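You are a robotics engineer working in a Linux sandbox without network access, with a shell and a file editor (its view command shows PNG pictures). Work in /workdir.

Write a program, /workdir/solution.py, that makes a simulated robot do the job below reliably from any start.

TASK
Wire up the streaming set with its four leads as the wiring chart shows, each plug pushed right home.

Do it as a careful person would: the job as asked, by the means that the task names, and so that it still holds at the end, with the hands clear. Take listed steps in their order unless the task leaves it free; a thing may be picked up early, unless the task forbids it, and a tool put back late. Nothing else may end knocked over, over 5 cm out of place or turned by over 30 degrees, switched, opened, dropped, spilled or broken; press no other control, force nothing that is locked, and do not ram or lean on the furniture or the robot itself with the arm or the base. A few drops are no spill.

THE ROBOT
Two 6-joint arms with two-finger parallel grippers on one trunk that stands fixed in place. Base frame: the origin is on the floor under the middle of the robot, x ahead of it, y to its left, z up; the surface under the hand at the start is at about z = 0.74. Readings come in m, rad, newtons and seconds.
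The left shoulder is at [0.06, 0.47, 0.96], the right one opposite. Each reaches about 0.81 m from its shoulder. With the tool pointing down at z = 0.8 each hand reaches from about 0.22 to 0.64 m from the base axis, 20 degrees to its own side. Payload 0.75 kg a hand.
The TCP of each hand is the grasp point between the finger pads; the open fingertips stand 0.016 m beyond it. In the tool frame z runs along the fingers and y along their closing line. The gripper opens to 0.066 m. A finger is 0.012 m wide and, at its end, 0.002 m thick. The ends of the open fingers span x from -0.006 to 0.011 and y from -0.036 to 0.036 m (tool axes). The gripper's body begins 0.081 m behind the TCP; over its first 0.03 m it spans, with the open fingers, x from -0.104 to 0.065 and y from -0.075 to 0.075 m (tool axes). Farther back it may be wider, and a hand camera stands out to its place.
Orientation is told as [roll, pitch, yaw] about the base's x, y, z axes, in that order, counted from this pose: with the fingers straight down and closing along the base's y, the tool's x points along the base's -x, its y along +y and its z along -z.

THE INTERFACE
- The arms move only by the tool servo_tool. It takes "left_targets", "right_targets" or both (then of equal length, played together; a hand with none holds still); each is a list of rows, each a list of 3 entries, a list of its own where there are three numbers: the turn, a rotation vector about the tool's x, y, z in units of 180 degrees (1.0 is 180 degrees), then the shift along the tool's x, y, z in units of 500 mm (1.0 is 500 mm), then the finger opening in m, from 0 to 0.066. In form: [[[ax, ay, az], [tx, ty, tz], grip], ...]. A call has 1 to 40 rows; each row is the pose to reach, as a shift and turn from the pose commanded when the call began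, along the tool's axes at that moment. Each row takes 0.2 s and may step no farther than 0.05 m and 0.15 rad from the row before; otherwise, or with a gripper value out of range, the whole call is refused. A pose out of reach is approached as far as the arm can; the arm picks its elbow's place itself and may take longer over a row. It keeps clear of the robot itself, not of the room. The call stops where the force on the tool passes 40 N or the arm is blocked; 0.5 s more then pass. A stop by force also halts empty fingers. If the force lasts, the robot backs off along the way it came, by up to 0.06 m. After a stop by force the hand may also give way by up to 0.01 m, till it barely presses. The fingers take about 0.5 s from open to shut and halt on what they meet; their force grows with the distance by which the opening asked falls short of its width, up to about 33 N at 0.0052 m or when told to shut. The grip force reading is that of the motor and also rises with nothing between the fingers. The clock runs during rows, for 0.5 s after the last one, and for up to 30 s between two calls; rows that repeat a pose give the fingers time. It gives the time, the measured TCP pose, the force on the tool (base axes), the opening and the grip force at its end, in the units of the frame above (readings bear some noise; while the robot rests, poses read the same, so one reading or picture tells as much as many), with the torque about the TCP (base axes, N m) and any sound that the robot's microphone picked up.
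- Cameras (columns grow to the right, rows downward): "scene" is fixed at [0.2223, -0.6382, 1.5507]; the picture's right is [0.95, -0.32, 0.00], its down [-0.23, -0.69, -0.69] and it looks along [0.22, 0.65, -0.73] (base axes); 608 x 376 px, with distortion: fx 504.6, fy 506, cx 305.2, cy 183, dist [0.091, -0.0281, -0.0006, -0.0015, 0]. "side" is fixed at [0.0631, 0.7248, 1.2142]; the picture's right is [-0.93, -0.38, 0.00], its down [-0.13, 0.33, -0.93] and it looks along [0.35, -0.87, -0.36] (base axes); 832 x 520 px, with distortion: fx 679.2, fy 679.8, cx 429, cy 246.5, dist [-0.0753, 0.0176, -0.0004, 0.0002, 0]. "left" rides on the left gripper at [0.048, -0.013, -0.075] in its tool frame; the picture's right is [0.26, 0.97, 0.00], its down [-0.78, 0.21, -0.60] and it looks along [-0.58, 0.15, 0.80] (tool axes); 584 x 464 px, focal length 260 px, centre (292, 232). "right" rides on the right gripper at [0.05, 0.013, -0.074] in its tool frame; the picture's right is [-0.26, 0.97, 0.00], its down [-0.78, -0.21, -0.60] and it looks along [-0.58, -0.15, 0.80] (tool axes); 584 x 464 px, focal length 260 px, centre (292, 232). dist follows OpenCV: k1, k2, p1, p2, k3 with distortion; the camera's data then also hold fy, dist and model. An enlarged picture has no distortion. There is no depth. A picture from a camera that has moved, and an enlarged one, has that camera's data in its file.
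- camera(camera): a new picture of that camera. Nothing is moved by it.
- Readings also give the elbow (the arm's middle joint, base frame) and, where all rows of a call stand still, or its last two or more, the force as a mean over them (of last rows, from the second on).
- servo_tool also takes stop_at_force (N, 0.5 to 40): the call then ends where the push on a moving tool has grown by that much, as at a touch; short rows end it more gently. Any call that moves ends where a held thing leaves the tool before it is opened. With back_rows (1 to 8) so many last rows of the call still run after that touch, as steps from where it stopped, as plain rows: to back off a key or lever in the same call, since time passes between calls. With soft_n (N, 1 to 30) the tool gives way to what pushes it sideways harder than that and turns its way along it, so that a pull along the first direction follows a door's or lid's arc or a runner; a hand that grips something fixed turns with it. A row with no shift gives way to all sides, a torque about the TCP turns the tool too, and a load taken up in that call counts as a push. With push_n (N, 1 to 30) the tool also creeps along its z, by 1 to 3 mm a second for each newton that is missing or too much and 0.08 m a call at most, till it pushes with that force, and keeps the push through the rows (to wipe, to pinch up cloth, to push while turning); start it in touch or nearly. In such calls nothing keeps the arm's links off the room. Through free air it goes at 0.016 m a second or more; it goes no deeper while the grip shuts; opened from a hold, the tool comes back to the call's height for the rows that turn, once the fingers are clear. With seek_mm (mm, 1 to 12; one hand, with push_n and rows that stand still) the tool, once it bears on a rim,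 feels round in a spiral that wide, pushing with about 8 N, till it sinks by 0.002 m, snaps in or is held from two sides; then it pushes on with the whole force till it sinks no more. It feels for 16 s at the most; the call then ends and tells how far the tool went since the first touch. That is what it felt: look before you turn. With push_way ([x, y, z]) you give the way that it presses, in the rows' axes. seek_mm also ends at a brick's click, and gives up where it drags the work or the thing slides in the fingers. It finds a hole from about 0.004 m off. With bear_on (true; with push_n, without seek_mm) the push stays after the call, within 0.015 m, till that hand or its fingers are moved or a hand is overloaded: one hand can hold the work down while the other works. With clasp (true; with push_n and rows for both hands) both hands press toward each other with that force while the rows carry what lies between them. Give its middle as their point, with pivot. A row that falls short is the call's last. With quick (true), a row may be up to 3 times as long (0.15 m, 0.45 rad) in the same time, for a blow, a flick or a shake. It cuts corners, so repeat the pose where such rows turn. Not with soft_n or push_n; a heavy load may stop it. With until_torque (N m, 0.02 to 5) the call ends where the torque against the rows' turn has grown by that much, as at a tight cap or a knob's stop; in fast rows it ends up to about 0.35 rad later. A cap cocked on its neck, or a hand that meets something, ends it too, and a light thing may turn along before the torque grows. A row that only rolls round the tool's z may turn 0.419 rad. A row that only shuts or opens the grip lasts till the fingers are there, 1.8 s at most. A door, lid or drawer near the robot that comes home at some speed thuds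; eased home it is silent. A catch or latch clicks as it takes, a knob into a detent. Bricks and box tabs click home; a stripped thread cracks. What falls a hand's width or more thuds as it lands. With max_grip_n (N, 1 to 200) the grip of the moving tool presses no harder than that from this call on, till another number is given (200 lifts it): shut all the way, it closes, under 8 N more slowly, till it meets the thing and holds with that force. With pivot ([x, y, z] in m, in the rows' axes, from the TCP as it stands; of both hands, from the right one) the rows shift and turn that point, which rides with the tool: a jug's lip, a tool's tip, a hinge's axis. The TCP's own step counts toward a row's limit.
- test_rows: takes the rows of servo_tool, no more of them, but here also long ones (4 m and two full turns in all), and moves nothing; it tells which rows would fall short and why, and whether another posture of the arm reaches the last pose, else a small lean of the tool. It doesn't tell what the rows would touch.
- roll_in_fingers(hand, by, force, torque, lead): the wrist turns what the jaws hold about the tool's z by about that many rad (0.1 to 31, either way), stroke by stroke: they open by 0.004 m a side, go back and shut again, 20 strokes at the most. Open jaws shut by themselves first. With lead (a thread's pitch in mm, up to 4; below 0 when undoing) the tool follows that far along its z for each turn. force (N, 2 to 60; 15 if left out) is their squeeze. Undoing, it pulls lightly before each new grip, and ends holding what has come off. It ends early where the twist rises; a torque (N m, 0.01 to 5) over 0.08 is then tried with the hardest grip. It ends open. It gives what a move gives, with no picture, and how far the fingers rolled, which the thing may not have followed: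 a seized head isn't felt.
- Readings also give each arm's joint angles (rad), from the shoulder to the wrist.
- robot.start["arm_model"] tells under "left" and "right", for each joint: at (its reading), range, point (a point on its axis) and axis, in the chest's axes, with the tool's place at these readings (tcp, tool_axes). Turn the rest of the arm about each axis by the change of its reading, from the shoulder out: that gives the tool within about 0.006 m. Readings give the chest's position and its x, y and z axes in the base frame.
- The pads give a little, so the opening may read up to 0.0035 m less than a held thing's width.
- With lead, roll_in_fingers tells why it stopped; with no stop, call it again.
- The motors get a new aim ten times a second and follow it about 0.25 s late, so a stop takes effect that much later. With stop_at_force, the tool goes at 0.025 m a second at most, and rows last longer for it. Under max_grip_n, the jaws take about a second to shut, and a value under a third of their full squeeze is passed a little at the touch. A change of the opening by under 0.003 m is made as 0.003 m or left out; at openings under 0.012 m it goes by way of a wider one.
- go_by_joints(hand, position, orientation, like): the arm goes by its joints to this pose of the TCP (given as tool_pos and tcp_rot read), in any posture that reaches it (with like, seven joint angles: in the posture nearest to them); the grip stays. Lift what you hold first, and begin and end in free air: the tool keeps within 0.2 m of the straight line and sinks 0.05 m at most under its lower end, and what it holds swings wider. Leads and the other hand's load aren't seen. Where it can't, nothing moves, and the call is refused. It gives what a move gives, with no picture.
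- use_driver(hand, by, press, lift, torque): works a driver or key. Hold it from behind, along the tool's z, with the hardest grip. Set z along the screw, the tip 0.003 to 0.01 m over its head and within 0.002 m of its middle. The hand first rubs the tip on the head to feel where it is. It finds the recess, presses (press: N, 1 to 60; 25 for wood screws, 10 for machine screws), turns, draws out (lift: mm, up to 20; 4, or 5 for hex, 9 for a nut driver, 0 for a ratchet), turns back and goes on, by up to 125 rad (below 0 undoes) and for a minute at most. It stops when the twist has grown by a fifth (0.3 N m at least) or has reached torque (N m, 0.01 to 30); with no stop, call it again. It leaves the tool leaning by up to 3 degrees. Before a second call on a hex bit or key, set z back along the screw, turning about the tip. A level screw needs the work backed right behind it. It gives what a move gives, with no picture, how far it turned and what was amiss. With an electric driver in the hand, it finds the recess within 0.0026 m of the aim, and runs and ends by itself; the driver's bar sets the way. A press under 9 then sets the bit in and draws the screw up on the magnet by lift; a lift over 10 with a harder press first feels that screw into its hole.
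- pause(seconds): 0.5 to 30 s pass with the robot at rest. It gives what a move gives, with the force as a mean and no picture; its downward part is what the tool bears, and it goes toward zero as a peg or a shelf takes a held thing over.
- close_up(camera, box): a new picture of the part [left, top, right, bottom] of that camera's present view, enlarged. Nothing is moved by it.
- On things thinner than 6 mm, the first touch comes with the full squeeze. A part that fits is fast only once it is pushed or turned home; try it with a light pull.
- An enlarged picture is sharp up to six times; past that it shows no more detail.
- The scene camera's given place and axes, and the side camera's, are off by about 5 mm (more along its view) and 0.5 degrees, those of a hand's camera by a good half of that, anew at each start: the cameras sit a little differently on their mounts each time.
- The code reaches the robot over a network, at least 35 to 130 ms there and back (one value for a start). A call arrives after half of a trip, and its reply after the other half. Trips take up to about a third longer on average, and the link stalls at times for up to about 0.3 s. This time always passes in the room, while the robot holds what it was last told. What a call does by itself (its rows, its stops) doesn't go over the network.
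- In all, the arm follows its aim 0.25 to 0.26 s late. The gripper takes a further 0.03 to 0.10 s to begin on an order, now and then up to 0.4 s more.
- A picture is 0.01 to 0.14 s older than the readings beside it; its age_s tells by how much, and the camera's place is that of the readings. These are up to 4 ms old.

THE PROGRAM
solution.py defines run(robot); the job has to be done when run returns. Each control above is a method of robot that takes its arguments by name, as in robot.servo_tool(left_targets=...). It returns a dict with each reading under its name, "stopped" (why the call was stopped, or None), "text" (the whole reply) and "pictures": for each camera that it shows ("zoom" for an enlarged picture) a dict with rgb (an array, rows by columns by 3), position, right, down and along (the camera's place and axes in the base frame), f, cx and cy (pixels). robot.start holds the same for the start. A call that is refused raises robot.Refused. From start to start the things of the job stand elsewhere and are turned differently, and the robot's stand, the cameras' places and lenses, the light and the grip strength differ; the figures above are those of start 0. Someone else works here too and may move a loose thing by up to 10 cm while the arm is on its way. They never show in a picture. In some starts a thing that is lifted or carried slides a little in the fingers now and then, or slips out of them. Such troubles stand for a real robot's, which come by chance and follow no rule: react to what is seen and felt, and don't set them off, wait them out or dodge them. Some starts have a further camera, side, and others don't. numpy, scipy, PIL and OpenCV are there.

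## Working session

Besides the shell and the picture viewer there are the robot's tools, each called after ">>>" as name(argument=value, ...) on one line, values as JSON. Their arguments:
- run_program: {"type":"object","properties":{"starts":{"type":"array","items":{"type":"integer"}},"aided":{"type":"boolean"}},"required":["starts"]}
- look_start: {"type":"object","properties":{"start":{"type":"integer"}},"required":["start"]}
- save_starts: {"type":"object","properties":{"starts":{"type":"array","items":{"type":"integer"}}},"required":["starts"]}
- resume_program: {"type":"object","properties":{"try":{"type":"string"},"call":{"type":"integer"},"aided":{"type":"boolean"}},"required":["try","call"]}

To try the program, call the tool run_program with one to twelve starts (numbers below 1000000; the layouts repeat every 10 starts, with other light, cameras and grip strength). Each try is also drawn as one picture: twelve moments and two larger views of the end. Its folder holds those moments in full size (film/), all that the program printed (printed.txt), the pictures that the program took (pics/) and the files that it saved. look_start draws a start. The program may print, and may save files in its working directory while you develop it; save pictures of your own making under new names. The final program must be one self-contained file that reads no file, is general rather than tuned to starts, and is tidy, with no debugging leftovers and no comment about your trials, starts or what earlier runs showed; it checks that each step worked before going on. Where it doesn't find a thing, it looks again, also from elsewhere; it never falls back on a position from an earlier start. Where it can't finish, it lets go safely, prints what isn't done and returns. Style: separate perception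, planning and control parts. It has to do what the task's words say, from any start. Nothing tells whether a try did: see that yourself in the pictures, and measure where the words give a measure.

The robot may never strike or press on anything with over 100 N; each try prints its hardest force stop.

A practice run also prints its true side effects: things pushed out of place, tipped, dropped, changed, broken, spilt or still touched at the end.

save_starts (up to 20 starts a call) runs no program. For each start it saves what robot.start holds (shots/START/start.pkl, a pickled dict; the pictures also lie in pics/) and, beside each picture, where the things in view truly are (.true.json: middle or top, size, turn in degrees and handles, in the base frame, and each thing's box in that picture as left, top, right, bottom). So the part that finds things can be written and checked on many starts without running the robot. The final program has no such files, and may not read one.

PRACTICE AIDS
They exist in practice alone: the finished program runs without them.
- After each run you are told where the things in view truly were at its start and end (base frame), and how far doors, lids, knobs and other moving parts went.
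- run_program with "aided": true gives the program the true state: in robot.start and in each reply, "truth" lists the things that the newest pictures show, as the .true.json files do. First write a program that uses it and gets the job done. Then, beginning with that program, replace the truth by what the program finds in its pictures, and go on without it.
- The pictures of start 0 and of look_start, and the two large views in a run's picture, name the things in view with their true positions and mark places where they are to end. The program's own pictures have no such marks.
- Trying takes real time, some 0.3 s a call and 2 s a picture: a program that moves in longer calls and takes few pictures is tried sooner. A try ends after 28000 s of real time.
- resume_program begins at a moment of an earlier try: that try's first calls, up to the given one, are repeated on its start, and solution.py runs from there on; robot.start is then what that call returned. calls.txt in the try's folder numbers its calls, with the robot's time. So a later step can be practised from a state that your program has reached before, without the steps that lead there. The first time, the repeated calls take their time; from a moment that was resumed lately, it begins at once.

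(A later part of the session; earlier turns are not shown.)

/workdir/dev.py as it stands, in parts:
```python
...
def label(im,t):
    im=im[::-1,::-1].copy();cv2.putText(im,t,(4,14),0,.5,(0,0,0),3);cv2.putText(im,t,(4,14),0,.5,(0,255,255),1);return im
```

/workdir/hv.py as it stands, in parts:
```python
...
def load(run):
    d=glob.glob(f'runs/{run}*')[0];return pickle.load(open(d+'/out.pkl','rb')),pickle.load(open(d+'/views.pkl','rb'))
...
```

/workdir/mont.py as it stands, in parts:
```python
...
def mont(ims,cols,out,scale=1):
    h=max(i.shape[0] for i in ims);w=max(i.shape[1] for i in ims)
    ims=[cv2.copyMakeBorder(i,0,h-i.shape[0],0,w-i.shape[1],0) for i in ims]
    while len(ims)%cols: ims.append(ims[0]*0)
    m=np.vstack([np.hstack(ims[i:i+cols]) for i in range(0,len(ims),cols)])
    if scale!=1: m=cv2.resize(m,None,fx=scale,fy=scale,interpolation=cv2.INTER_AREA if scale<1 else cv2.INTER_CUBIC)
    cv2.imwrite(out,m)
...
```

>>> run_program(starts=[100,101,102,103,104,105,106,107,108,109,111,112])

```text
start 100: the program ran to its end; ended at 293 s after 337 calls; force stops 0; side effects: none; picture: runs/020_start100/film.png
truly, at the start (base frame, m): video lead middle [0.271, 0.126, 0.743]; video plug middle [0.389, 0.165, 0.745], turned -85.0 degrees; video plug middle [0.394, 0.109, 0.745], turned -85.0 degrees; network lead middle [0.326, 0.031, 0.743]; network plug middle [0.452, 0.03, 0.746], turned -104.0 degrees; network plug middle [0.438, -0.025, 0.746], turned -104.0 degrees; sound lead middle [0.303, -0.119, 0.745]; sound plug middle [0.408, -0.071, 0.745], turned -84.0 degrees; sound plug middle [0.436, -0.112, 0.745], turned -79.0 degrees; usb lead middle [0.299, -0.157, 0.743]; usb plug middle [0.424, -0.178,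 0.745], turned -108.0 degrees; usb plug middle [0.396, -0.226, 0.745], turned -110.0 degrees; game cartridge middle [0.325, 0.365, 0.748], turned -6.0 degrees; portable drive middle [0.455, 0.365, 0.748], turned 5.0 degrees; worn stick module middle [0.405, -0.39, 0.757], turned -90.0 degrees
truly, at the end (base frame, m): video lead middle [0.362, 0.075, 0.765]; video plug middle [0.478, 0.135, 0.787], turned -90.0 degrees; video plug middle [0.478, 0.016, 0.787], turned -90.0 degrees; network lead middle [0.379, -0.039, 0.768]; network plug middle [0.482, 0.085, 0.787], turned -90.0 degrees; network plug middle [0.482, -0.16, 0.787], turned -90.0 degrees; sound lead middle [0.368, -0.149, 0.767]; sound plug middle [0.483, -0.062, 0.787], turned -89.0 degrees; sound plug middle [0.483, -0.238, 0.787], turned -90.0 degrees; usb lead middle [0.363, -0.156, 0.764]; usb plug middle [0.479, -0.1, 0.787], turned -90.0 degrees; usb plug middle [0.48, -0.2, 0.787], turned -90.0 degrees; game cartridge middle [0.325, 0.365, 0.748], turned -6.0 degrees; worn stick module middle [0.405, -0.39, 0.757], turned -90.0 degrees; portable drive middle [0.455, 0.365, 0.748], turned 5.0 degrees; brown postal box right front ear middle [0.288, 0.469, 0.741], turned to -0.0 degrees (shut 90.0, open 0.0)
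truly, parts that move: brown postal box right front ear turns from 90 (shut) to 0 (open) degrees: -0 at the start, -0 to -0 on the way, -0 at the end; brown postal box right side turns from 90 (shut) to 0 (open) degrees: 0 at the start, 0 to 0 on the way, 0 at the end
All eight plugs are home.

start 101: the program ran to its end; ended at 298 s after 334 calls; force stops 0; side effects: none; picture: runs/020_start101/film.png
truly, at the start (base frame, m): video lead middle [0.27, 0.018, 0.743]; video plug middle [0.379, 0.077, 0.745], turned -75.0 degrees; video plug middle [0.394, 0.023, 0.745], turned -75.0 degrees; network lead middle [0.268, -0.067, 0.743]; network plug middle [0.387, -0.027, 0.746], turned -84.0 degrees; network plug middle [0.393, -0.083, 0.746], turned -84.0 degrees; sound lead middle [0.326, -0.29, 0.743]; sound plug middle [0.408, -0.194, 0.745], turned -53.0 degrees; sound plug middle [0.442, -0.239, 0.745], turned -53.0 degrees; usb lead middle [0.326, -0.406, 0.743]; usb plug middle [0.427, -0.336, 0.745], turned -68.0 degrees; usb plug middle [0.448, -0.388, 0.745], turned -68.0 degrees; game cartridge middle [0.325, 0.265, 0.748], turned -6.0 degrees; portable drive middle [0.455, 0.265, 0.748], turned 5.0 degrees; worn stick module middle [0.405, -0.49, 0.757], turned -90.0 degrees; new stick module middle [0.439, -0.62, 0.775], turned -89.0 degrees
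truly, at the end (base frame, m): video lead middle [0.363, -0.024, 0.766]; video plug middle [0.478, 0.036, 0.787], turned -92.0 degrees; video plug middle [0.479, -0.084, 0.787], turned -90.0 degrees; network lead middle [0.379, -0.138, 0.767]; network plug middle [0.482, -0.015, 0.787], turned -90.0 degrees; network plug middle [0.482, -0.26, 0.787], turned -90.0 degrees; sound lead middle [0.369, -0.249, 0.766]; sound plug middle [0.483, -0.162, 0.787], turned -90.0 degrees; sound plug middle [0.483, -0.338, 0.787], turned -90.0 degrees; usb lead middle [0.363, -0.253, 0.764]; usb plug middle [0.48, -0.2, 0.787], turned -90.0 degrees; usb plug middle [0.479, -0.3, 0.787], turned -90.0 degrees; brown postal box right front ear middle [0.288, 0.369, 0.741], turned to -0.0 degrees (shut 90.0, open 0.0); game cartridge middle [0.325, 0.265, 0.748], turned -6.0 degrees; brown postal box right side middle [0.378, 0.369, 0.741], turned to 0.0 degrees (shut 90.0, open 0.0); brown postal box front wall middle [0.29, 0.48, 0.741], turned to -0.0 degrees (shut 90.0, open 0.0)
truly, parts that move: brown postal box right side turns from 90 (shut) to 0 (open) degrees: 0 at the start, 0 to 0 on the way, 0 at the end; brown postal box right back ear turns from 90 (shut) to 0 (open) degrees: 0 at the start, 0 to 0 on the way, 0 at the end; brown postal box right front ear turns from 90 (shut) to 0 (open) degrees: -0 at the start, -0 to -0 on the way, -0 at the end; brown postal box front wall turns from 90 (shut) to 0 (open) degrees: -0 at the start, -0 to -0 on the way, -0 at the end
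All eight plugs are home.

start 102: the program ran to its end; ended at 384 s after 391 calls; force stops 0; side effects: none; picture: runs/020_start102/film.png
truly, at the start (base frame, m): video lead middle [0.314, 0.286, 0.743]; video plug middle [0.436, 0.306, 0.745], turned -94.0 degrees; video plug middle [0.432, 0.25, 0.745], turned -94.0 degrees; network lead middle [0.294, 0.12, 0.743]; network plug middle [0.419, 0.113, 0.746], turned -106.0 degrees; network plug middle [0.404, 0.059, 0.746], turned -106.0 degrees; sound lead middle [0.269, -0.06, 0.743]; sound plug middle [0.39, -0.024, 0.745], turned -87.0 degrees; sound plug middle [0.394, -0.08, 0.745], turned -87.0 degrees; usb lead middle [0.269, -0.182, 0.743]; usb plug middle [0.385, -0.139, 0.745], turned -83.0 degrees; usb plug middle [0.392, -0.195, 0.745], turned -83.0 degrees; worn stick module middle [0.405, -0.34, 0.757], turned -90.0 degrees; new stick module middle [0.439, -0.47, 0.775], turned -89.0 degrees; gamepad faceplate middle [0.445, -0.49, 0.776], turned -90.0 degrees; game cartridge middle [0.325, 0.415, 0.748], turned -6.0 degrees
truly, at the end (base frame, m): video lead middle [0.362, 0.125, 0.766]; video plug middle [0.478, 0.186, 0.787], turned -90.0 degrees; video plug middle [0.478, 0.067, 0.787], turned -90.0 degrees; network lead middle [0.379, 0.012, 0.767]; network plug middle [0.482, 0.135, 0.787], turned -90.0 degrees; network plug middle [0.483, -0.11, 0.787], turned -90.0 degrees; sound lead middle [0.369, -0.097, 0.765]; sound plug middle [0.483, -0.012, 0.787], turned -90.0 degrees; sound plug middle [0.483, -0.188, 0.787], turned -90.0 degrees; usb lead middle [0.363, -0.104, 0.764]; usb plug middle [0.479, -0.05, 0.787], turned -89.0 degrees; usb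 plug middle [0.479, -0.15, 0.787], turned -90.0 degrees; worn stick module middle [0.405, -0.34, 0.757], turned -90.0 degrees; game cartridge middle [0.325, 0.415, 0.748], turned -6.0 degrees; new stick module middle [0.439, -0.47, 0.775], turned -89.0 degrees; gamepad faceplate middle [0.445, -0.49, 0.776], turned -90.0 degrees
truly, parts that move: brown postal box right side turns from 90 (shut) to 0 (open) degrees: 0 at the start, 0 to 0 on the way, 0 at the end; brown postal box right back ear turns from 90 (shut) to 0 (open) degrees: 0 at the start, 0 to 0 on the way, 0 at the end
Setback: the video plug sits badly in the fingers.
Setback: the video plug sits badly in the fingers.
All eight plugs are home.

start 103: the program ran to its end; ended at 336 s after 361 calls; force stops 0; side effects: none; picture: runs/020_start103/film.png
truly, at the start (base frame, m): video lead middle [0.285, 0.107, 0.743]; video plug middle [0.403, 0.141, 0.745], turned -87.0 degrees; video plug middle [0.406, 0.085, 0.745], turned -87.0 degrees; network lead middle [0.287, 0.008, 0.743]; network plug middle [0.408, 0.032, 0.746], turned -87.0 degrees; network plug middle [0.411, -0.022, 0.746], turned -96.0 degrees; sound lead middle [0.29, -0.088, 0.743]; sound plug middle [0.413, -0.074, 0.745], turned -94.0 degrees; sound plug middle [0.411, -0.13, 0.745], turned -98.0 degrees; usb lead middle [0.317, -0.221, 0.743]; usb plug middle [0.438, -0.246, 0.745], turned -115.0 degrees; usb plug middle [0.415, -0.297, 0.745], turned -115.0 degrees; worn stick module middle [0.405, -0.39, 0.757], turned -90.0 degrees; game cartridge middle [0.325, 0.365, 0.748], turned -6.0 degrees; portable drive middle [0.455, 0.365, 0.748], turned 5.0 degrees; new stick module middle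 [0.439, -0.52, 0.775], turned -89.0 degrees
truly, at the end (base frame, m): video lead middle [0.362, 0.076, 0.766]; video plug middle [0.478, 0.135, 0.788], turned -91.0 degrees; video plug middle [0.478, 0.016, 0.787], turned -91.0 degrees; network lead middle [0.379, -0.04, 0.767]; network plug middle [0.482, 0.085, 0.787], turned -90.0 degrees; network plug middle [0.482, -0.16, 0.788], turned -90.0 degrees; sound lead middle [0.369, -0.149, 0.766]; sound plug middle [0.483, -0.062, 0.787], turned -90.0 degrees; sound plug middle [0.483, -0.238, 0.787], turned -90.0 degrees; usb lead middle [0.371, -0.154, 0.767]; usb plug middle [0.479, -0.2, 0.787], turned -91.0 degrees; usb plug middle [0.479, -0.1, 0.787], turned -90.0 degrees; game cartridge middle [0.325, 0.365, 0.748], turned -6.0 degrees; worn stick module middle [0.405, -0.39, 0.757], turned -90.0 degrees; new stick module middle [0.439, -0.52, 0.775], turned -89.0 degrees; gamepad faceplate middle [0.445, -0.54, 0.776], turned -90.0 degrees
truly, parts that move: brown postal box right side turns from 90 (shut) to 0 (open) degrees: 0 at the start, 0 to 0 on the way, 0 at the end; brown postal box right back ear turns from 90 (shut) to 0 (open) degrees: 0 at the start, 0 to 0 on the way, 0 at the end
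All eight plugs are home.

start 104: the program ran to its end; ended at 366 s after 408 calls; force stops 0; side effects: none; picture: runs/020_start104/film.png
truly, at the start (base frame, m): video lead middle [0.281, 0.234, 0.743]; video plug middle [0.404, 0.222, 0.745], turned -109.0 degrees; video plug middle [0.386, 0.169, 0.745], turned -109.0 degrees; network lead middle [0.281, -0.017, 0.743]; network plug middle [0.402, 0.017, 0.746], turned -87.0 degrees; network plug middle [0.405, -0.039, 0.746], turned -87.0 degrees; sound lead middle [0.308, -0.094, 0.743]; sound plug middle [0.443, -0.076, 0.745], turned -92.0 degrees; sound plug middle [0.417, -0.118, 0.745], turned -82.0 degrees; usb lead middle [0.296, -0.154, 0.743]; usb plug middle [0.408, -0.169, 0.745], turned -115.0 degrees; usb plug middle [0.407, -0.223, 0.745], turned -111.0 degrees; worn stick module middle [0.405, -0.39, 0.757], turned -90.0 degrees; game cartridge middle [0.325, 0.365, 0.748], turned -6.0 degrees; portable drive middle [0.455, 0.365, 0.748], turned 5.0 degrees; new stick module middle [0.439, -0.52, 0.775], turned -89.0 degrees
truly, at the end (base frame, m): video lead middle [0.363, 0.075, 0.765]; video plug middle [0.478, 0.135, 0.787], turned -91.0 degrees; video plug middle [0.478, 0.016, 0.787], turned -90.0 degrees; network lead middle [0.379, -0.038, 0.767]; network plug middle [0.483, 0.085, 0.787], turned -90.0 degrees; network plug middle [0.482, -0.16, 0.788], turned -90.0 degrees; sound lead middle [0.369, -0.149, 0.765]; sound plug middle [0.483, -0.062, 0.787], turned -90.0 degrees; sound plug middle [0.483, -0.238, 0.787], turned -90.0 degrees; usb lead middle [0.363, -0.157, 0.763]; usb plug middle [0.479, -0.1, 0.787], turned -89.0 degrees;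 usb plug middle [0.479, -0.2, 0.786], turned -89.0 degrees; game cartridge middle [0.325, 0.365, 0.748], turned -6.0 degrees; worn stick module middle [0.405, -0.39, 0.757], turned -90.0 degrees; portable drive middle [0.455, 0.365, 0.748], turned 5.0 degrees; brown postal box right front ear middle [0.288, 0.469, 0.741], turned to -0.0 degrees (shut 90.0, open 0.0)
truly, parts that move: brown postal box right front ear turns from 90 (shut) to 0 (open) degrees: -0 at the start, -0 to -0 on the way, -0 at the end; brown postal box right side turns from 90 (shut) to 0 (open) degrees: 0 at the start, 0 to 0 on the way, 0 at the end; brown postal box right back ear turns from 90 (shut) to 0 (open) degrees: 0 at the start, 0 to 0 on the way, 0 at the end
All eight plugs are home.

start 105: the program ran to its end; ended at 362 s after 397 calls; force stops 1, the hardest at 40 N; side effects: none; picture: runs/020_start105/film.png
truly, at the start (base frame, m): video lead middle [0.324, 0.169, 0.743]; video plug middle [0.434, 0.226, 0.745], turned -75.0 degrees; video plug middle [0.448, 0.172, 0.745], turned -75.0 degrees; network lead middle [0.288, 0.027, 0.743]; network plug middle [0.403, 0.078, 0.746], turned -79.0 degrees; network plug middle [0.414, 0.023, 0.746], turned -79.0 degrees; sound lead middle [0.301, -0.195, 0.743]; sound plug middle [0.4, -0.117, 0.745], turned -64.0 degrees; sound plug middle [0.424, -0.167, 0.745], turned -64.0 degrees; usb lead middle [0.299, -0.311, 0.743]; usb plug middle [0.407, -0.251, 0.745], turned -74.0 degrees; usb plug middle [0.422, -0.305, 0.745], turned -74.0 degrees; worn stick module middle [0.405, -0.39, 0.757], turned -90.0 degrees; game cartridge middle [0.325, 0.365, 0.748], turned -6.0 degrees; portable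 drive middle [0.455, 0.365, 0.748], turned 5.0 degrees
truly, at the end (base frame, m): video lead middle [0.363, 0.075, 0.766]; video plug middle [0.478, 0.135, 0.787], turned -90.0 degrees; video plug middle [0.478, 0.016, 0.787], turned -90.0 degrees; network lead middle [0.379, -0.038, 0.767]; network plug middle [0.482, 0.085, 0.787], turned -90.0 degrees; network plug middle [0.482, -0.16, 0.788], turned -90.0 degrees; sound lead middle [0.369, -0.149, 0.765]; sound plug middle [0.483, -0.062, 0.787], turned -90.0 degrees; sound plug middle [0.483, -0.238, 0.787], turned -90.0 degrees; usb lead middle [0.363, -0.149, 0.765]; usb plug middle [0.479, -0.1, 0.787], turned -89.0 degrees; usb plug middle [0.48, -0.2, 0.787], turned -90.0 degrees; game cartridge middle [0.325, 0.365, 0.748], turned -6.0 degrees; worn stick module middle [0.405, -0.39, 0.757], turned -90.0 degrees; portable drive middle [0.455, 0.365, 0.748], turned 5.0 degrees; brown postal box right front ear middle [0.288, 0.469, 0.741], turned to -0.0 degrees (shut 90.0, open 0.0)
truly, parts that move: brown postal box right front ear turns from 90 (shut) to 0 (open) degrees: -0 at the start, -0 to -0 on the way, -0 at the end; brown postal box right side turns from 90 (shut) to 0 (open) degrees: 0 at the start, 0 to 0 on the way, 0 at the end; brown postal box right back ear turns from 90 (shut) to 0 (open) degrees: 0 at the start, 0 to 0 on the way, 0 at the end
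All eight plugs are home.

start 106: the program ran to its end; ended at 357 s after 408 calls; force stops 1, the hardest at 40 N; side effects: none; picture: runs/020_start106/film.png
truly, at the start (base frame, m): video lead middle [0.287, 0.177, 0.743]; video plug middle [0.404, 0.218, 0.745], turned -83.0 degrees; video plug middle [0.41, 0.163, 0.745], turned -83.0 degrees; network lead middle [0.279, 0.017, 0.743]; network plug middle [0.403, 0.037, 0.746], turned -94.0 degrees; network plug middle [0.399, -0.019, 0.746], turned -94.0 degrees; sound lead middle [0.311, -0.121, 0.743]; sound plug middle [0.427, -0.073, 0.745], turned -83.0 degrees; sound plug middle [0.438, -0.129, 0.745], turned -81.0 degrees; usb lead middle [0.259, -0.155, 0.743]; usb plug middle [0.376, -0.194, 0.745], turned -117.0 degrees; usb plug middle [0.348, -0.24, 0.745], turned -121.0 degrees; game cartridge middle [0.325, 0.365, 0.748], turned -6.0 degrees; portable drive middle [0.455, 0.365, 0.748], turned 5.0 degrees; worn stick module middle [0.405, -0.39, 0.757], turned -90.0 degrees
truly, at the end (base frame, m): video lead middle [0.362, 0.076, 0.768]; video plug middle [0.478, 0.135, 0.788], turned -90.0 degrees; video plug middle [0.478, 0.016, 0.788], turned -91.0 degrees; network lead middle [0.378, -0.038, 0.769]; network plug middle [0.482, 0.085, 0.788], turned -90.0 degrees; network plug middle [0.482, -0.16, 0.787], turned -90.0 degrees; sound lead middle [0.368, -0.149, 0.767]; sound plug middle [0.483, -0.062, 0.787], turned -90.0 degrees; sound plug middle [0.482, -0.238, 0.787], turned -90.0 degrees; usb lead middle [0.363, -0.149, 0.765]; usb plug middle [0.479, -0.1, 0.787], turned -90.0 degrees; usb plug middle [0.479, -0.2, 0.787], turned -90.0 degrees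; game cartridge middle [0.325, 0.365, 0.748], turned -6.0 degrees; worn stick module middle [0.405, -0.39, 0.757], turned -90.0 degrees; portable drive middle [0.455, 0.365, 0.748], turned 5.0 degrees; brown postal box right front ear middle [0.288, 0.469, 0.741], turned to -0.0 degrees (shut 90.0, open 0.0)
truly, parts that move: brown postal box right front ear turns from 90 (shut) to 0 (open) degrees: -0 at the start, -0 to -0 on the way, -0 at the end; brown postal box right side turns from 90 (shut) to 0 (open) degrees: 0 at the start, 0 to 0 on the way, 0 at the end
All eight plugs are home.

start 107: the program ran to its end; ended at 325 s after 364 calls; force stops 0; side effects: none; picture: runs/020_start107/film.png
truly, at the start (base frame, m): video lead middle [0.3, 0.189, 0.743]; video plug middle [0.423, 0.205, 0.745], turned -96.0 degrees; video plug middle [0.417, 0.149, 0.745], turned -96.0 degrees; network lead middle [0.272, -0.042, 0.743]; network plug middle [0.359, 0.048, 0.746], turned -57.0 degrees; network plug middle [0.39, 0.0, 0.746], turned -57.0 degrees; sound lead middle [0.318, -0.152, 0.743]; sound plug middle [0.422, -0.082, 0.745], turned -69.0 degrees; sound plug middle [0.442, -0.135, 0.745], turned -69.0 degrees; usb lead middle [0.304, -0.295, 0.743]; usb plug middle [0.412, -0.235, 0.745], turned -74.0 degrees; usb plug middle [0.427, -0.288, 0.745], turned -74.0 degrees; worn stick module middle [0.405, -0.39, 0.757], turned -90.0 degrees; game cartridge middle [0.325, 0.365, 0.748], turned -6.0 degrees
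truly, at the end (base frame, m): video lead middle [0.362, 0.076, 0.766]; video plug middle [0.478, 0.136, 0.788], turned -92.0 degrees; video plug middle [0.478, 0.016, 0.787], turned -90.0 degrees; network lead middle [0.379, -0.038, 0.767]; network plug middle [0.482, 0.085, 0.787], turned -91.0 degrees; network plug middle [0.482, -0.16, 0.788], turned -90.0 degrees; sound lead middle [0.369, -0.147, 0.765]; sound plug middle [0.483, -0.062, 0.787], turned -90.0 degrees; sound plug middle [0.482, -0.238, 0.787], turned -90.0 degrees; usb lead middle [0.373, -0.16, 0.767]; usb plug middle [0.479, -0.2, 0.787], turned -91.0 degrees; usb plug middle [0.479, -0.1, 0.787], turned -90.0 degrees; game cartridge middle [0.325, 0.365, 0.748], turned -6.0 degrees; worn stick module middle [0.405, -0.39, 0.757], turned -90.0 degrees; portable drive middle [0.455, 0.365, 0.748], turned 5.0 degrees; brown postal box right front ear middle [0.288, 0.469, 0.741], turned to -0.0 degrees (shut 90.0, open 0.0)
truly, parts that move: brown postal box right front ear turns from 90 (shut) to 0 (open) degrees: -0 at the start, -0 to -0 on the way, -0 at the end; brown postal box right side turns from 90 (shut) to 0 (open) degrees: 0 at the start, 0 to 0 on the way, 0 at the end
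All eight plugs are home.

start 108: the program ran to its end; ended at 326 s after 361 calls; force stops 0; side effects: none; picture: runs/020_start108/film.png
truly, at the start (base frame, m): video lead middle [0.303, 0.165, 0.743]; video plug middle [0.424, 0.193, 0.745], turned -90.0 degrees; video plug middle [0.424, 0.137, 0.745], turned -90.0 degrees; network lead middle [0.301, 0.045, 0.743]; network plug middle [0.415, 0.096, 0.746], turned -78.0 degrees; network plug middle [0.427, 0.041, 0.746], turned -79.0 degrees; sound lead middle [0.276, -0.034, 0.745]; sound plug middle [0.401, -0.065, 0.745], turned 82.0 degrees; sound plug middle [0.364, -0.098, 0.746], turned 44.0 degrees; usb lead middle [0.296, -0.202, 0.743]; usb plug middle [0.42, -0.198, 0.745], turned -101.0 degrees; usb plug middle [0.409, -0.252, 0.745], turned -101.0 degrees; game cartridge middle [0.325, 0.365, 0.748], turned -6.0 degrees; worn stick module middle [0.405, -0.39, 0.757], turned -90.0 degrees; portable drive middle [0.455, 0.365, 0.748], turned 5.0 degrees; brown postal box right front ear middle [0.288, 0.469, 0.741], turned to -0.0 degrees (shut 90.0, open 0.0)
truly, at the end (base frame, m): video lead middle [0.362, 0.076, 0.766]; video plug middle [0.478, 0.136, 0.788], turned -91.0 degrees; video plug middle [0.478, 0.016, 0.787], turned -91.0 degrees; network lead middle [0.378, -0.037, 0.768]; network plug middle [0.482, 0.085, 0.787], turned -90.0 degrees; network plug middle [0.482, -0.159, 0.787], turned -92.0 degrees; sound lead middle [0.385, -0.147, 0.77]; sound plug middle [0.483, -0.062, 0.787], turned 91.0 degrees; sound plug middle [0.483, -0.238, 0.787], turned 89.0 degrees; usb lead middle [0.373, -0.162, 0.796]; usb plug middle [0.479, -0.1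, 0.786], turned -90.0 degrees; usb plug middle [0.479, -0.2, 0.787], turned -90.0 degrees; game cartridge middle [0.325, 0.365, 0.748], turned -6.0 degrees; worn stick module middle [0.405, -0.39, 0.757], turned -90.0 degrees; portable drive middle [0.455, 0.365, 0.748], turned 5.0 degrees; brown postal box right front ear middle [0.288, 0.469, 0.741], turned to -0.0 degrees (shut 90.0, open 0.0)
truly, parts that move: brown postal box right front ear turns from 90 (shut) to 0 (open) degrees: -0 at the start, -0 to -0 on the way, -0 at the end; brown postal box right side turns from 90 (shut) to 0 (open) degrees: 0 at the start, 0 to 0 on the way, 0 at the end
All eight plugs are home.

start 109: the program ran to its end; ended at 342 s after 380 calls; force stops 0; side effects: none; picture: runs/020_start109/film.png
truly, at the start (base frame, m): video lead middle [0.32, 0.106, 0.744]; video plug middle [0.441, 0.159, 0.745], turned -75.0 degrees; video plug middle [0.432, 0.108, 0.745], turned -70.0 degrees; network lead middle [0.3, 0.04, 0.744]; network plug middle [0.42, 0.046, 0.746], turned -101.0 degrees; network plug middle [0.421, 0.003, 0.746], turned -96.0 degrees; sound lead middle [0.291, -0.067, 0.743]; sound plug middle [0.417, -0.06, 0.745], turned -100.0 degrees; sound plug middle [0.408, -0.116, 0.745], turned -100.0 degrees; usb lead middle [0.311, -0.223, 0.743]; usb plug middle [0.431, -0.253, 0.745], turned -117.0 degrees; usb plug middle [0.405, -0.303, 0.745], turned -117.0 degrees; game cartridge middle [0.325, 0.365, 0.748], turned -6.0 degrees; worn stick module middle [0.405, -0.39, 0.757], turned -90.0 degrees
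truly, at the end (base frame, m): video lead middle [0.363, 0.074, 0.765]; video plug middle [0.478, 0.135, 0.788], turned -90.0 degrees; video plug middle [0.478, 0.016, 0.787], turned -90.0 degrees; network lead middle [0.378, -0.039, 0.769]; network plug middle [0.482, 0.085, 0.787], turned -90.0 degrees; network plug middle [0.482, -0.16, 0.787], turned -90.0 degrees; sound lead middle [0.369, -0.151, 0.765]; sound plug middle [0.483, -0.062, 0.787], turned -89.0 degrees; sound plug middle [0.483, -0.238, 0.787], turned -90.0 degrees; usb lead middle [0.37, -0.148, 0.768]; usb plug middle [0.479, -0.2, 0.787], turned -92.0 degrees; usb plug middle [0.48, -0.1, 0.787], turned -90.0 degrees; game cartridge middle [0.325, 0.365, 0.748], turned -6.0 degrees; worn stick module middle [0.405, -0.39, 0.757], turned -90.0 degrees; portable drive middle [0.455, 0.365, 0.748], turned 5.0 degrees; brown postal box right front ear middle [0.288, 0.469, 0.741], turned to -0.0 degrees (shut 90.0, open 0.0)
truly, parts that move: brown postal box right front ear turns from 90 (shut) to 0 (open) degrees: -0 at the start, -0 to -0 on the way, -0 at the end; brown postal box right side turns from 90 (shut) to 0 (open) degrees: 0 at the start, 0 to 0 on the way, 0 at the end
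All eight plugs are home.

start 111: the program ran to its end; ended at 307 s after 335 calls; force stops 0; side effects: none; picture: runs/020_start111/film.png
truly, at the start (base frame, m): video lead middle [0.27, 0.018, 0.743]; video plug middle [0.379, 0.077, 0.745], turned -75.0 degrees; video plug middle [0.394, 0.023, 0.745], turned -75.0 degrees; network lead middle [0.268, -0.067, 0.743]; network plug middle [0.387, -0.027, 0.746], turned -84.0 degrees; network plug middle [0.393, -0.083, 0.746], turned -84.0 degrees; sound lead middle [0.326, -0.29, 0.743]; sound plug middle [0.408, -0.194, 0.745], turned -53.0 degrees; sound plug middle [0.442, -0.239, 0.745], turned -53.0 degrees; usb lead middle [0.326, -0.406, 0.743]; usb plug middle [0.427, -0.336, 0.745], turned -68.0 degrees; usb plug middle [0.448, -0.388, 0.745], turned -68.0 degrees; worn stick module middle [0.405, -0.49, 0.757], turned -90.0 degrees; game cartridge middle [0.325, 0.265, 0.748], turned -6.0 degrees; new stick module middle [0.439, -0.62, 0.775], turned -89.0 degrees; gamepad faceplate middle [0.445, -0.64, 0.776], turned -90.0 degrees
truly, at the end (base frame, m): video lead middle [0.362, -0.026, 0.765]; video plug middle [0.478, 0.035, 0.786], turned -90.0 degrees; video plug middle [0.478, -0.084, 0.787], turned -90.0 degrees; network lead middle [0.379, -0.139, 0.767]; network plug middle [0.482, -0.015, 0.788], turned -90.0 degrees; network plug middle [0.482, -0.26, 0.787], turned -90.0 degrees; sound lead middle [0.369, -0.247, 0.765]; sound plug middle [0.483, -0.162, 0.787], turned -90.0 degrees; sound plug middle [0.483, -0.338, 0.787], turned -90.0 degrees; usb lead middle [0.374, -0.264, 0.767]; usb plug middle [0.479, -0.3, 0.788], turned -91.0 degrees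; usb plug middle [0.48, -0.2, 0.787], turned -90.0 degrees; brown postal box right front ear middle [0.288, 0.369, 0.741], turned to -0.0 degrees (shut 90.0, open 0.0); game cartridge middle [0.325, 0.265, 0.748], turned -6.0 degrees; brown postal box right side middle [0.378, 0.369, 0.741], turned to 0.0 degrees (shut 90.0, open 0.0); brown postal box front wall middle [0.29, 0.48, 0.741], turned to -0.0 degrees (shut 90.0, open 0.0)
truly, parts that move: brown postal box right side turns from 90 (shut) to 0 (open) degrees: 0 at the start, 0 to 0 on the way, 0 at the end; brown postal box right back ear turns from 90 (shut) to 0 (open) degrees: 0 at the start, 0 to 0 on the way, 0 at the end; brown postal box right front ear turns from 90 (shut) to 0 (open) degrees: -0 at the start, -0 to -0 on the way, -0 at the end; brown postal box front wall turns from 90 (shut) to 0 (open) degrees: -0 at the start, -0 to -0 on the way, -0 at the end
All eight plugs are home.

start 112: the program ran to its end; ended at 680 s after 694 calls; force stops 2, the hardest at 40 N; side effects: none; picture: runs/020_start112/film.png
truly, at the start (base frame, m): video lead middle [0.314, 0.286, 0.743]; video plug middle [0.436, 0.305, 0.745], turned -94.0 degrees; video plug middle [0.432, 0.25, 0.745], turned -94.0 degrees; network lead middle [0.294, 0.12, 0.743]; network plug middle [0.419, 0.113, 0.746], turned -106.0 degrees; network plug middle [0.404, 0.059, 0.746], turned -106.0 degrees; sound lead middle [0.269, -0.06, 0.743]; sound plug middle [0.39, -0.024, 0.745], turned -87.0 degrees; sound plug middle [0.394, -0.08, 0.745], turned -87.0 degrees; usb lead middle [0.269, -0.182, 0.743]; usb plug middle [0.385, -0.14, 0.745], turned -83.0 degrees; usb plug middle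 [0.392, -0.195, 0.745], turned -83.0 degrees; worn stick module middle [0.405, -0.34, 0.757], turned -90.0 degrees; game cartridge middle [0.325, 0.415, 0.748], turned -6.0 degrees; portable drive middle [0.455, 0.415, 0.748], turned 5.0 degrees; new stick module middle [0.439, -0.47, 0.775], turned -89.0 degrees
truly, at the end (base frame, m): video lead middle [0.362, 0.125, 0.765]; video plug middle [0.478, 0.185, 0.787], turned -90.0 degrees; video plug middle [0.478, 0.066, 0.787], turned -90.0 degrees; network lead middle [0.381, 0.008, 0.764]; network plug middle [0.482, 0.135, 0.787], turned -89.0 degrees; network plug middle [0.482, -0.11, 0.787], turned -90.0 degrees; sound lead middle [0.378, -0.103, 0.767]; sound plug middle [0.483, -0.012, 0.787], turned -92.0 degrees; sound plug middle [0.483, -0.188, 0.787], turned -90.0 degrees; usb lead middle [0.383, -0.092, 0.764]; usb plug middle [0.484, 0.0, 0.763], turned -74.0 degrees; usb plug middle [0.479, -0.15, 0.787], turned -90.0 degrees; worn stick module middle [0.405, -0.34, 0.757], turned -90.0 degrees; game cartridge middle [0.325, 0.415, 0.748], turned -6.0 degrees; new stick module middle [0.439, -0.47, 0.775], turned -89.0 degrees; gamepad faceplate middle [0.445, -0.49, 0.776], turned -90.0 degrees
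truly, parts that move: brown postal box right front ear turns from 90 (shut) to 0 (open) degrees: -0 at the start, -0 to -0 on the way, -0 at the end; brown postal box right side turns from 90 (shut) to 0 (open) degrees: 0 at the start, 0 to 0 on the way, 0 at the end; brown postal box right back ear turns from 90 (shut) to 0 (open) degrees: 0 at the start, 0 to 0 on the way, 0 at the end
Setback: the held thing left the tool.
Setback: the fingers did not get round the network plug.
Setback: the network plug sits badly in the fingers.
Setback: the fingers did not close on the network plug.
Setback: the arm was blocked (hand on something outside).
Not plugged home: capture USB.
```

```bash
cd /workdir; cat > brief.sh <<'E'
#!/bin/sh
# one line per event of note
grep -E 'JOB|PRINT|PUT BACK|PUSH AGAIN|WITHDRAW|PRESSED .* False|>>.*(stopped|pop|thud)|Trace|Error|STANDOFF.*(None| [1-9][0-9]*\.[0-9] [01]\.)' runs/$1*/notes.txt | sed -e 's/array(//g; s/np.float64//g' | cut -c1-${2:-130}
E
cat > seg.sh <<'E'
#!/bin/sh
awk -F'[][ ]' -v a=$2 -v b=$3 '$2>=a && $2<=b' runs/$1*/notes.txt | sed -e 's/array(//g; s/np.float64//g; s/  */ /g' | cut -c1-${4:-170}
E
chmod +x seg.sh; ./brief.sh 020_start112 150
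```

```text
[18 25s] JOB ('capture SOUND', 'right', [-21.9, -27. ]), 24, 's(-107,-49,4|0.90)') cpu 0.4
[49 52s]    >> ['stopped in row 3 (right hand): the arm was blocked; the commanded pose is now the measured one']
[50 52s]  PRESSED False False
[50 52s]  WITHDRAW
[79 76s] JOB ('capture USB', 'right', [-22.3, -27. ]), 30, 'u(-108,-168,8|0.99)') cpu 0.1
[114 107s] JOB ('computer USB', 'right', [-22.3, -27. ]), 30, 'u(-101,-222,8|0.98)') cpu 0.0
[150 139s] JOB ('computer LINE', 'right', [-21.9, -27. ]), 24, 's(-87,-118,-19|0.94)') cpu 0.0
[193 175s] JOB (('MOVE', [-111.1,   -2. ,  -40.3,    0. ,    0. ,   -8.2])), 'left', [-21.3, -27. ]), 29, 'n(-92,36,-16|0.55)') cpu 0.4
[209 196s] JOB ('console NET', 'left', [-21.3, -27. ]), 29, 'n(-75,88,-17|0.90)') cpu 0.0
[249 230s] JOB ('computer NET', 'right', [-21.3, -27. ]), 29, 'n(-122,-2,-19|0.90)') cpu 0.0
[253 237s] JOB ('capture IN', 'left', [-22., -22.]), 34, 'v(-61,225,-4|0.31)') cpu 0.0
[288 272s] JOB ('console VIDEO', 'left', [-20.7, -17. ]), 34, 'v(-57,280,-4|1.00)') cpu 0.0
[325 306s] JOB (('MOVE', [-112. , -125.2,  -40.3,    0. ,    0. ,  -21.6])), 'left', [-21.3, -27. ]), 29, 'n(-116,-8,-43|0.81)') cpu 0.3
[327 309s] JOB ('computer NET', 'right', [-18.7, -17. ]), 29, 'n(-67,-50,-44|0.94)') cpu 0.0
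[341 329s]    >> ['stopped in row 10 (right hand): the held thing left the tool; the commanded pose is now the measured one']
[341 329s] PRINT Setback: the held thing left the tool.
[341 329s] PUT BACK
[348 336s] JOB (('MOVE', [ -61.1, -121.8,  -40.3,    0. ,    0. ,   -7.6])), 'right', [-30.3, -27. ]), 29, 'n(-31,-26,-15|0.64)') cpu 0.2
[358 349s] PRINT Setback: the fingers did not get round the network plug.
[360 352s] JOB ('computer NET', 'right', [-21.3, -27. ]), 29, 'n(-32,-43,-23|0.76)') cpu 0.0
[372 365s] PRINT Setback: the network plug sits badly in the fingers.
[372 365s] PUT BACK
[377 372s] JOB (('MOVE', [ -61.4, -123.3,  -40.3,    0. ,    0. ,  -13.7])), 'right', [-31.5, -32. ]), 29, 'n(-27,-54,-27|0.74)') cpu 0.1
[382 377s] JOB (('MOVE', [ -61.4, -123.5,  -40.3,    0. ,    0. ,  -14.5])), 'left', [-33.3, -40. ]), 29, 'n(-25,-57,-29|0.74)') cpu 0.1
[393 393s] PRINT Setback: the fingers did not close on the network plug.
[393 393s] PUT BACK
[407 409s] JOB (('MOVE', [ -61.5, -123.8,  -40.3,    0. ,    0. ,  -15.8])), 'left', [-51.3, -27. ]), 19, 'n(-22,-64,-32|0.81)') cpu 0.1
[420 428s]    >> ['stopped in row 7 (left hand): the arm was blocked (hand on something outside); the commanded pose is now the measured one']
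[420 428s] PRINT Setback: the arm was blocked (hand on something outside).
[420 428s] PUT BACK
[423 433s]    >> ['heard: pop']
[429 441s] JOB (('MOVE', [ -61.4, -123.4,  -40.3,    0. ,    0. ,  -14.1])), 'left', [-24.3, -40. ]), 29, 'n(-72,-11,-28|1.00)') cpu 0.1
[444 461s] JOB ('computer NET', 'right', [-21.3, -27. ]), 29, 'n(-79,-130,-55|1.00)') cpu 0.0
[452 474s] JOB ('computer NET', 'right', [-21.3, -27. ]), 29, 'n(-81,-130,-59|0.81)') cpu 0.0
[487 508s] JOB None cpu 0.0
[499 514s]  STANDOFF capture USB 1.6 1.0 [-1.6 -0.2 -0.2  0.   1.3  2.5]
[502 515s]  STANDOFF capture SOUND None 0.0 [-0.  0. -0.  0.  0.  0.]
[505 516s]  STANDOFF capture SOUND None 0.0 [ 0. -0.  0. -0.  0.  0.]
[508 518s]  STANDOFF capture SOUND None 0.0 [ 0. -0.  0. -0.  0. -0.]
[518 527s] PUSH AGAIN capture USB
[544 552s]    >> ['stopped in row 3 (right hand): the force on the tool passed its limit at 40 N (the readings are from after the stop); the commanded
[545 552s]  PRESSED True False
[553 560s] JOB ('capture SOUND', 'right', [-21.9, -27. ]), 24, 's(-48,-69,-32|0.94)') cpu 0.0
[564 573s]    >> ['heard: pop']
[589 591s]    >> ['stopped in row 3 (right hand): the force on the tool passed its limit at 40 N (the readings are from after the stop); the commanded
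[590 591s]  PRESSED True False
[596 596s]  STANDOFF capture SOUND 3.3 0.9 [-3.3 -0.3 -0.4  0.8  1.3  0.5]
[596 596s] PUSH AGAIN capture SOUND
[614 611s] JOB None cpu 0.0
[620 614s]  STANDOFF capture USB None 0.0 [-0.  0.  0.  0.  0. -0.]
[623 615s]  STANDOFF capture USB None 0.0 [ 0. -0.  0. -0.  0. -0.]
[626 616s]  STANDOFF capture USB None 0.0 [-0. -0.  0. -0.  0. -0.]
[693 677s] JOB None cpu 0.2
[694 680s] PRINT Not plugged home: capture USB.
```

View /workdir/runs/020_start112/film.png

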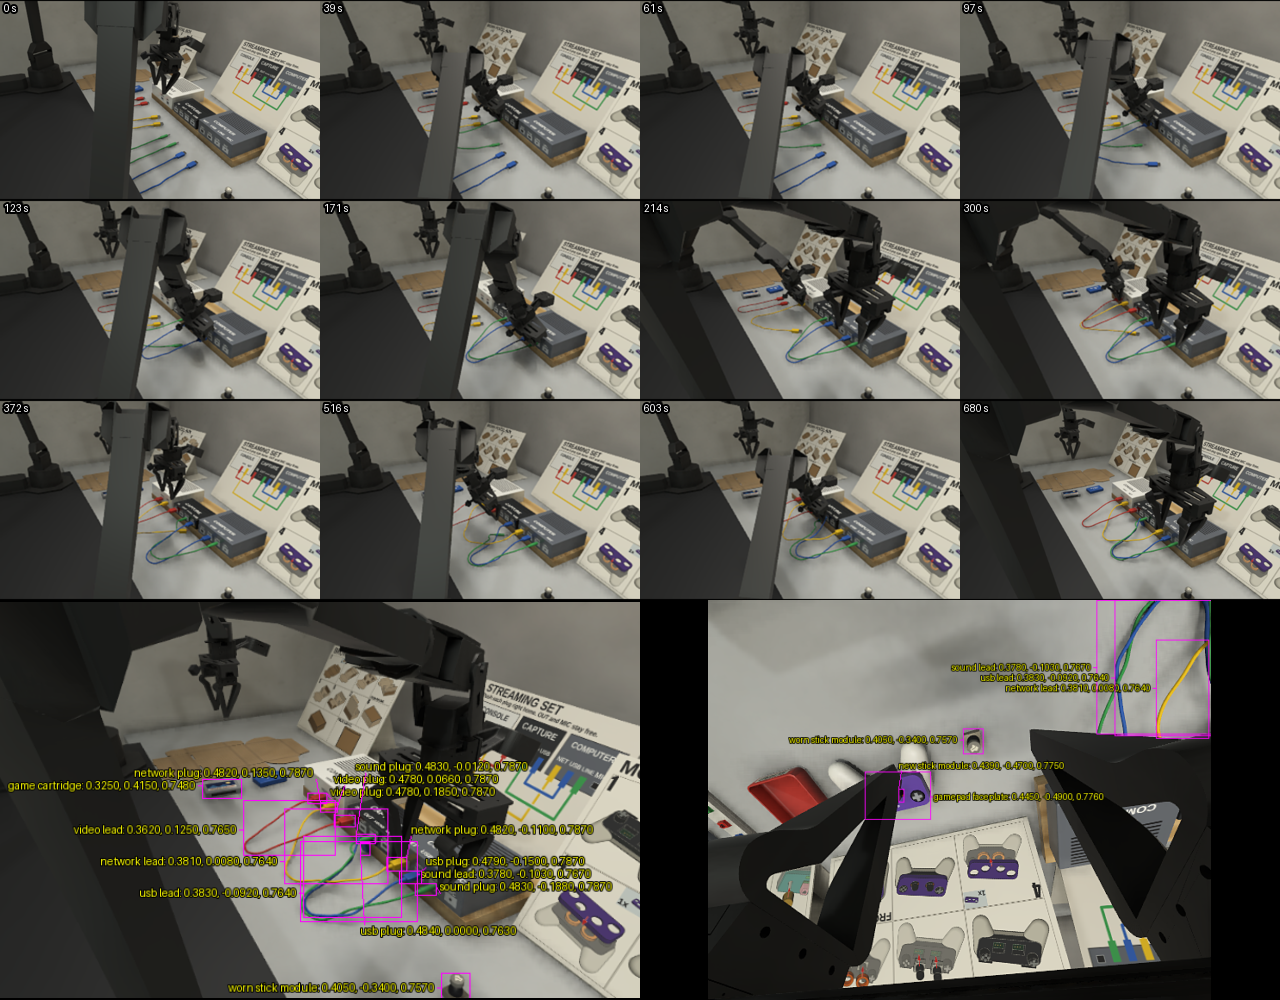

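```bash
cd /workdir; ./seg.sh 020_start112 249 254; ./seg.sh 020_start112 324 348; cat dev.py | head -40; cat mont.py
```

```text
[249 230s] STANDOFF console NET -0.4 0.99 [ 0.4 0.2 -0. 0.2 1. 0. ]
[249 230s] JOB ('computer NET', 'right', [-21.3, -27. ]), 29, 'n(-122,-2,-19|0.90)') cpu 0.0
[250 233s] go left [-173.7 302.2 192.6 0.1 -0. -0.4] err [-0.9 0. 2. -0.8 -0.2 -0.1] F [3.4, -3.2, 0.3] q [2.04, 1.26]
[251 237s] go right [-155.7 8.3 23.1 1. -27.2 -19. ] err [ 0.1 -6.7 -13.4 -2.2 -0.4 1.1] F [-1.6, -8.4, 0.6] q [0.92, 1.27]
[252 237s] locate True (1.0, 107) [-0.3 -0.2 0.2 0. 0. -0. ]
[252 237s] plugs n(-115,-9,-43|0.98)
[252 237s] loose n(-115,-9,-43|0.98) v(-61,225,-4|0.31) v(-58,280,-3|0.30)
[253 237s] JOB ('capture IN', 'left', [-22., -22.]), 34, 'v(-61,225,-4|0.31)') cpu 0.0
[254 241s] go right [-170.9 -365.9 194.4 0.2 0.3 -1.3] err [-2.8 1.5 -0.4 1.8 -0.4 -0.1] F [3.6, 3.3, 0.6] q [2.05, 1.25]
[324 306s] locate True (0.91, 40) [ 0.1 -0.1 0.2 -0. -0.1 0.1]
[325 306s] STANDOFF console VIDEO -0.3 0.88 [ 0.3 0.3 -0.3 -0.9 0.6 -0.2]
[325 306s] JOB (('MOVE', [-112. , -125.2, -40.3, 0. , 0. , -21.6])), 'left', [-21.3, -27. ]), 29, 'n(-116,-8,-43|0.81)') cpu 0.3
[326 309s] go left [-141.2 15.2 23.9 -0. -27. -43.3] err [-0.5 3.6 -1.3 0.4 0.5 -0.3] F [0.2, 1.2, 2.4] q [1.77, 0.39]
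[327 309s] locate True (0.99, 111) [ 0.4 -0. 0.1 0. 0.1 0.1]
[327 309s] plugs n(-67,-50,-44|0.94)
[327 309s] loose n(-67,-50,-44|0.94)
[327 309s] JOB ('computer NET', 'right', [-18.7, -17. ]), 29, 'n(-67,-50,-44|0.94)') cpu 0.0
[328 312s] go left [-174.3 302. 193.4 0.1 -0. -0.3] err [-0.7 -1.3 1. -1.3 -0.4 -0.1] F [0.7, -1.4, -3.6] q [2.05, 1.24]
[329 316s] go right [-82.8 -35. 27.6 0.7 -16.7 -44.7] err [ -0.5 -3.8 -10.9 -1.7 -0.6 0.8] F [-4.7, -9.5, 2.0] q [0.61, 1.5]
[330 316s] locate True (0.93, 80) [ 0. 0.3 0.1 -0. 0.1 -0. ]
[330 316s] plugs n(-67,-51,-47|0.95)
[330 316s] loose n(-67,-51,-47|0.95)
[332 318s] go right [-75. -41.9 -10.2 0. -17. -46.4] err [ 2.2 1.4 2.3 0.8 0.1 -0.5] F [0.8, 1.5, 2.4] q [0.62, 1.43]
[334 320s] go right [-71.6 -46.3 -29.3 0. -17. -46.2] err [ 0.7 1.6 4.6 0.2 0.1 -0.1] F [-2.7, -4.8, 4.9] q [0.63, 1.4]
[335 321s] go right [-71.6 -46.3 -29.3 0. -17. -46.2] err [1.4 2. 2.5 0.5 0. 0. ] F [-3.1, -2.0, 9.8] q [0.64, 1.39]
[336 322s] go right [-71.6 -46.3 -29.3 0. -17. -46.2] err [1.2 1.7 2.4 0.5 0.1 0.1] F [0.7, 1.4, 9.4] q [0.65, 1.39]
[337 322s] go right [-71.6 -46.3 -29.3 0. -17. -46.2] err [ 1.2 1.7 2.3 0.6 0.1 -0.1] F [3.1, 4.0, 10.5] q [0.65, 1.39]
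[338 324s] grip 0.0 0.0156 33.2 [-71.4 -45.8 -26.7 0.3 -16.9 -46.4]
[339 326s] go right [-75.5 -41.6 4.4 0.3 -16.9 -46.4] err [ -2.4 -5.3 -13.7 -2. -0. 0.2] F [1.0, 1.4, -3.8] q [0.62, 1.47]
[339 326s] ENTER computer NET
[340 326s] held 0.87 [-0.8 0.4 -0.8 0.6 -1.1 -0.3] in set [-65.1 -60.4 -23.2 -1.6 -1.2 -47. ]
[341 329s] >> ['stopped in row 10 (right hand): the held thing left the tool; the commanded pose is now the measured one']
[341 329s] PRINT Setback: the held thing left the tool.
[341 329s] PUT BACK
[343 331s] grip 0.012 0.0122 0.1 [ -68.6 -115.6 43.7 -0.7 -15.7 -11.6]
[344 332s] go right [ -76.5 -113.6 72.6 -0.7 -15.7 -11.6] err [-0.7 -0.5 -2.7 -0.3 0.2 -0.1] F [0.5, -0.3, -2.3] q [1.33, 1.08]
[345 334s] go right [-130. -86.1 160. 0.2 0.3 -1.3] err [-0.8 0.2 -0.2 -0.1 -0.4 0.1] F [0.3, 0.5, -2.2] q [1.1, 1.45]
[346 334s] locate True (0.92, 65) [-0.6 0.2 0.2 0.1 -0.1 0.1]
[346 334s] plugs 
[346 334s] loose 
[347 336s] go right [-130. -236.1 160. 0.2 0.3 -1.3] err [-0.5 -0.9 2. 0.7 0.2 -0.3] F [4.3, 4.5, 0.2] q [1.7, 1.23]
[348 336s] locate True (0.98, 44) [-0.2 0.1 -0.1 0. 0. 0.1]
[348 336s] plugs n(-31,-26,-15|0.64)
[348 336s] loose n(-31,-26,-15|0.64)
[348 336s] JOB (('MOVE', [ -61.1, -121.8, -40.3, 0. , 0. , -7.6])), 'right', [-30.3, -27. ]), 29, 'n(-31,-26,-15|0.64)') cpu 0.2
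import glob,pickle,sys,os,time
for _f in sorted(glob.glob('/workdir/src/*.py')): exec(compile(open(_f).read(),_f,'exec'))
from mont import mont
from scipy.spatial.transform import Rotation
np.set_printoptions(suppress=True,precision=2,linewidth=200)
def show(T): return np.r_[T[:3,3]*1000,Rotation.from_matrix(T[:3,:3]).as_euler('xyz',degrees=True)]
def bgr(v): return (255*np.clip(v.rgb[...,::-1]/255,0,1)**.75).astype('u1').copy()
def dots(im,px,col,r=0.8):
    for u in px:
        if abs(u).max()<2e3: cv2.circle(im,tuple((u*8).astype(int)),int(r*8),col,-1,cv2.LINE_AA,3)
def tool(reply,side): return frame(reply[side+"_tool_pos"],*reply[side+"_tcp_rot"])@FINGERS_DOWN
def label(im,t):
    im=im[::-1,::-1].copy();cv2.putText(im,t,(4,14),0,.5,(0,0,0),3);cv2.putText(im,t,(4,14),0,.5,(0,255,255),1);return im
import sys,cv2,numpy as np
def mont(ims,cols,out,scale=1):
    h=max(i.shape[0] for i in ims);w=max(i.shape[1] for i in ims)
    ims=[cv2.copyMakeBorder(i,0,h-i.shape[0],0,w-i.shape[1],0) for i in ims]
    while len(ims)%cols: ims.append(ims[0]*0)
    m=np.vstack([np.hstack(ims[i:i+cols]) for i in range(0,len(ims),cols)])
    if scale!=1: m=cv2.resize(m,None,fx=scale,fy=scale,interpolation=cv2.INTER_AREA if scale<1 else cv2.INTER_CUBIC)
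    cv2.imwrite(out,m)
if __name__=='__main__':
    ims=[]
    for f in sys.argv[3:]:
        im=cv2.imread(f); cv2.putText(im,f.split('/')[-1][:-4],(4,14),0,0.5,(255,0,255),1); ims.append(im)
    mont(ims,int(sys.argv[1]),'v/a.png',float(sys.argv[2]))
```

```bash
cd /workdir; cat > pv.py <<'E'
from dev import *
# pv.py RUN cols scale call...
d=glob.glob(f'runs/{sys.argv[1]}*')[0];L=pickle.load(open(d+'/out.pkl','rb'));ims=[]
for c in map(int,sys.argv[4:]):
    for k,p in L[c][2]['pictures'].items():
        im=cv2.imdecode(p['rgb'],1)[...,::-1];im=(255*(im/255.)**.7).astype('u1');ims.append(label(im,f'{c} {k}'))
mont(ims,int(sys.argv[2]),'v/a.png',float(sys.argv[3]))
E
python pv.py 020_start112 3 0.8 252 327 330 340 346 348
```

```text
(no output)
```

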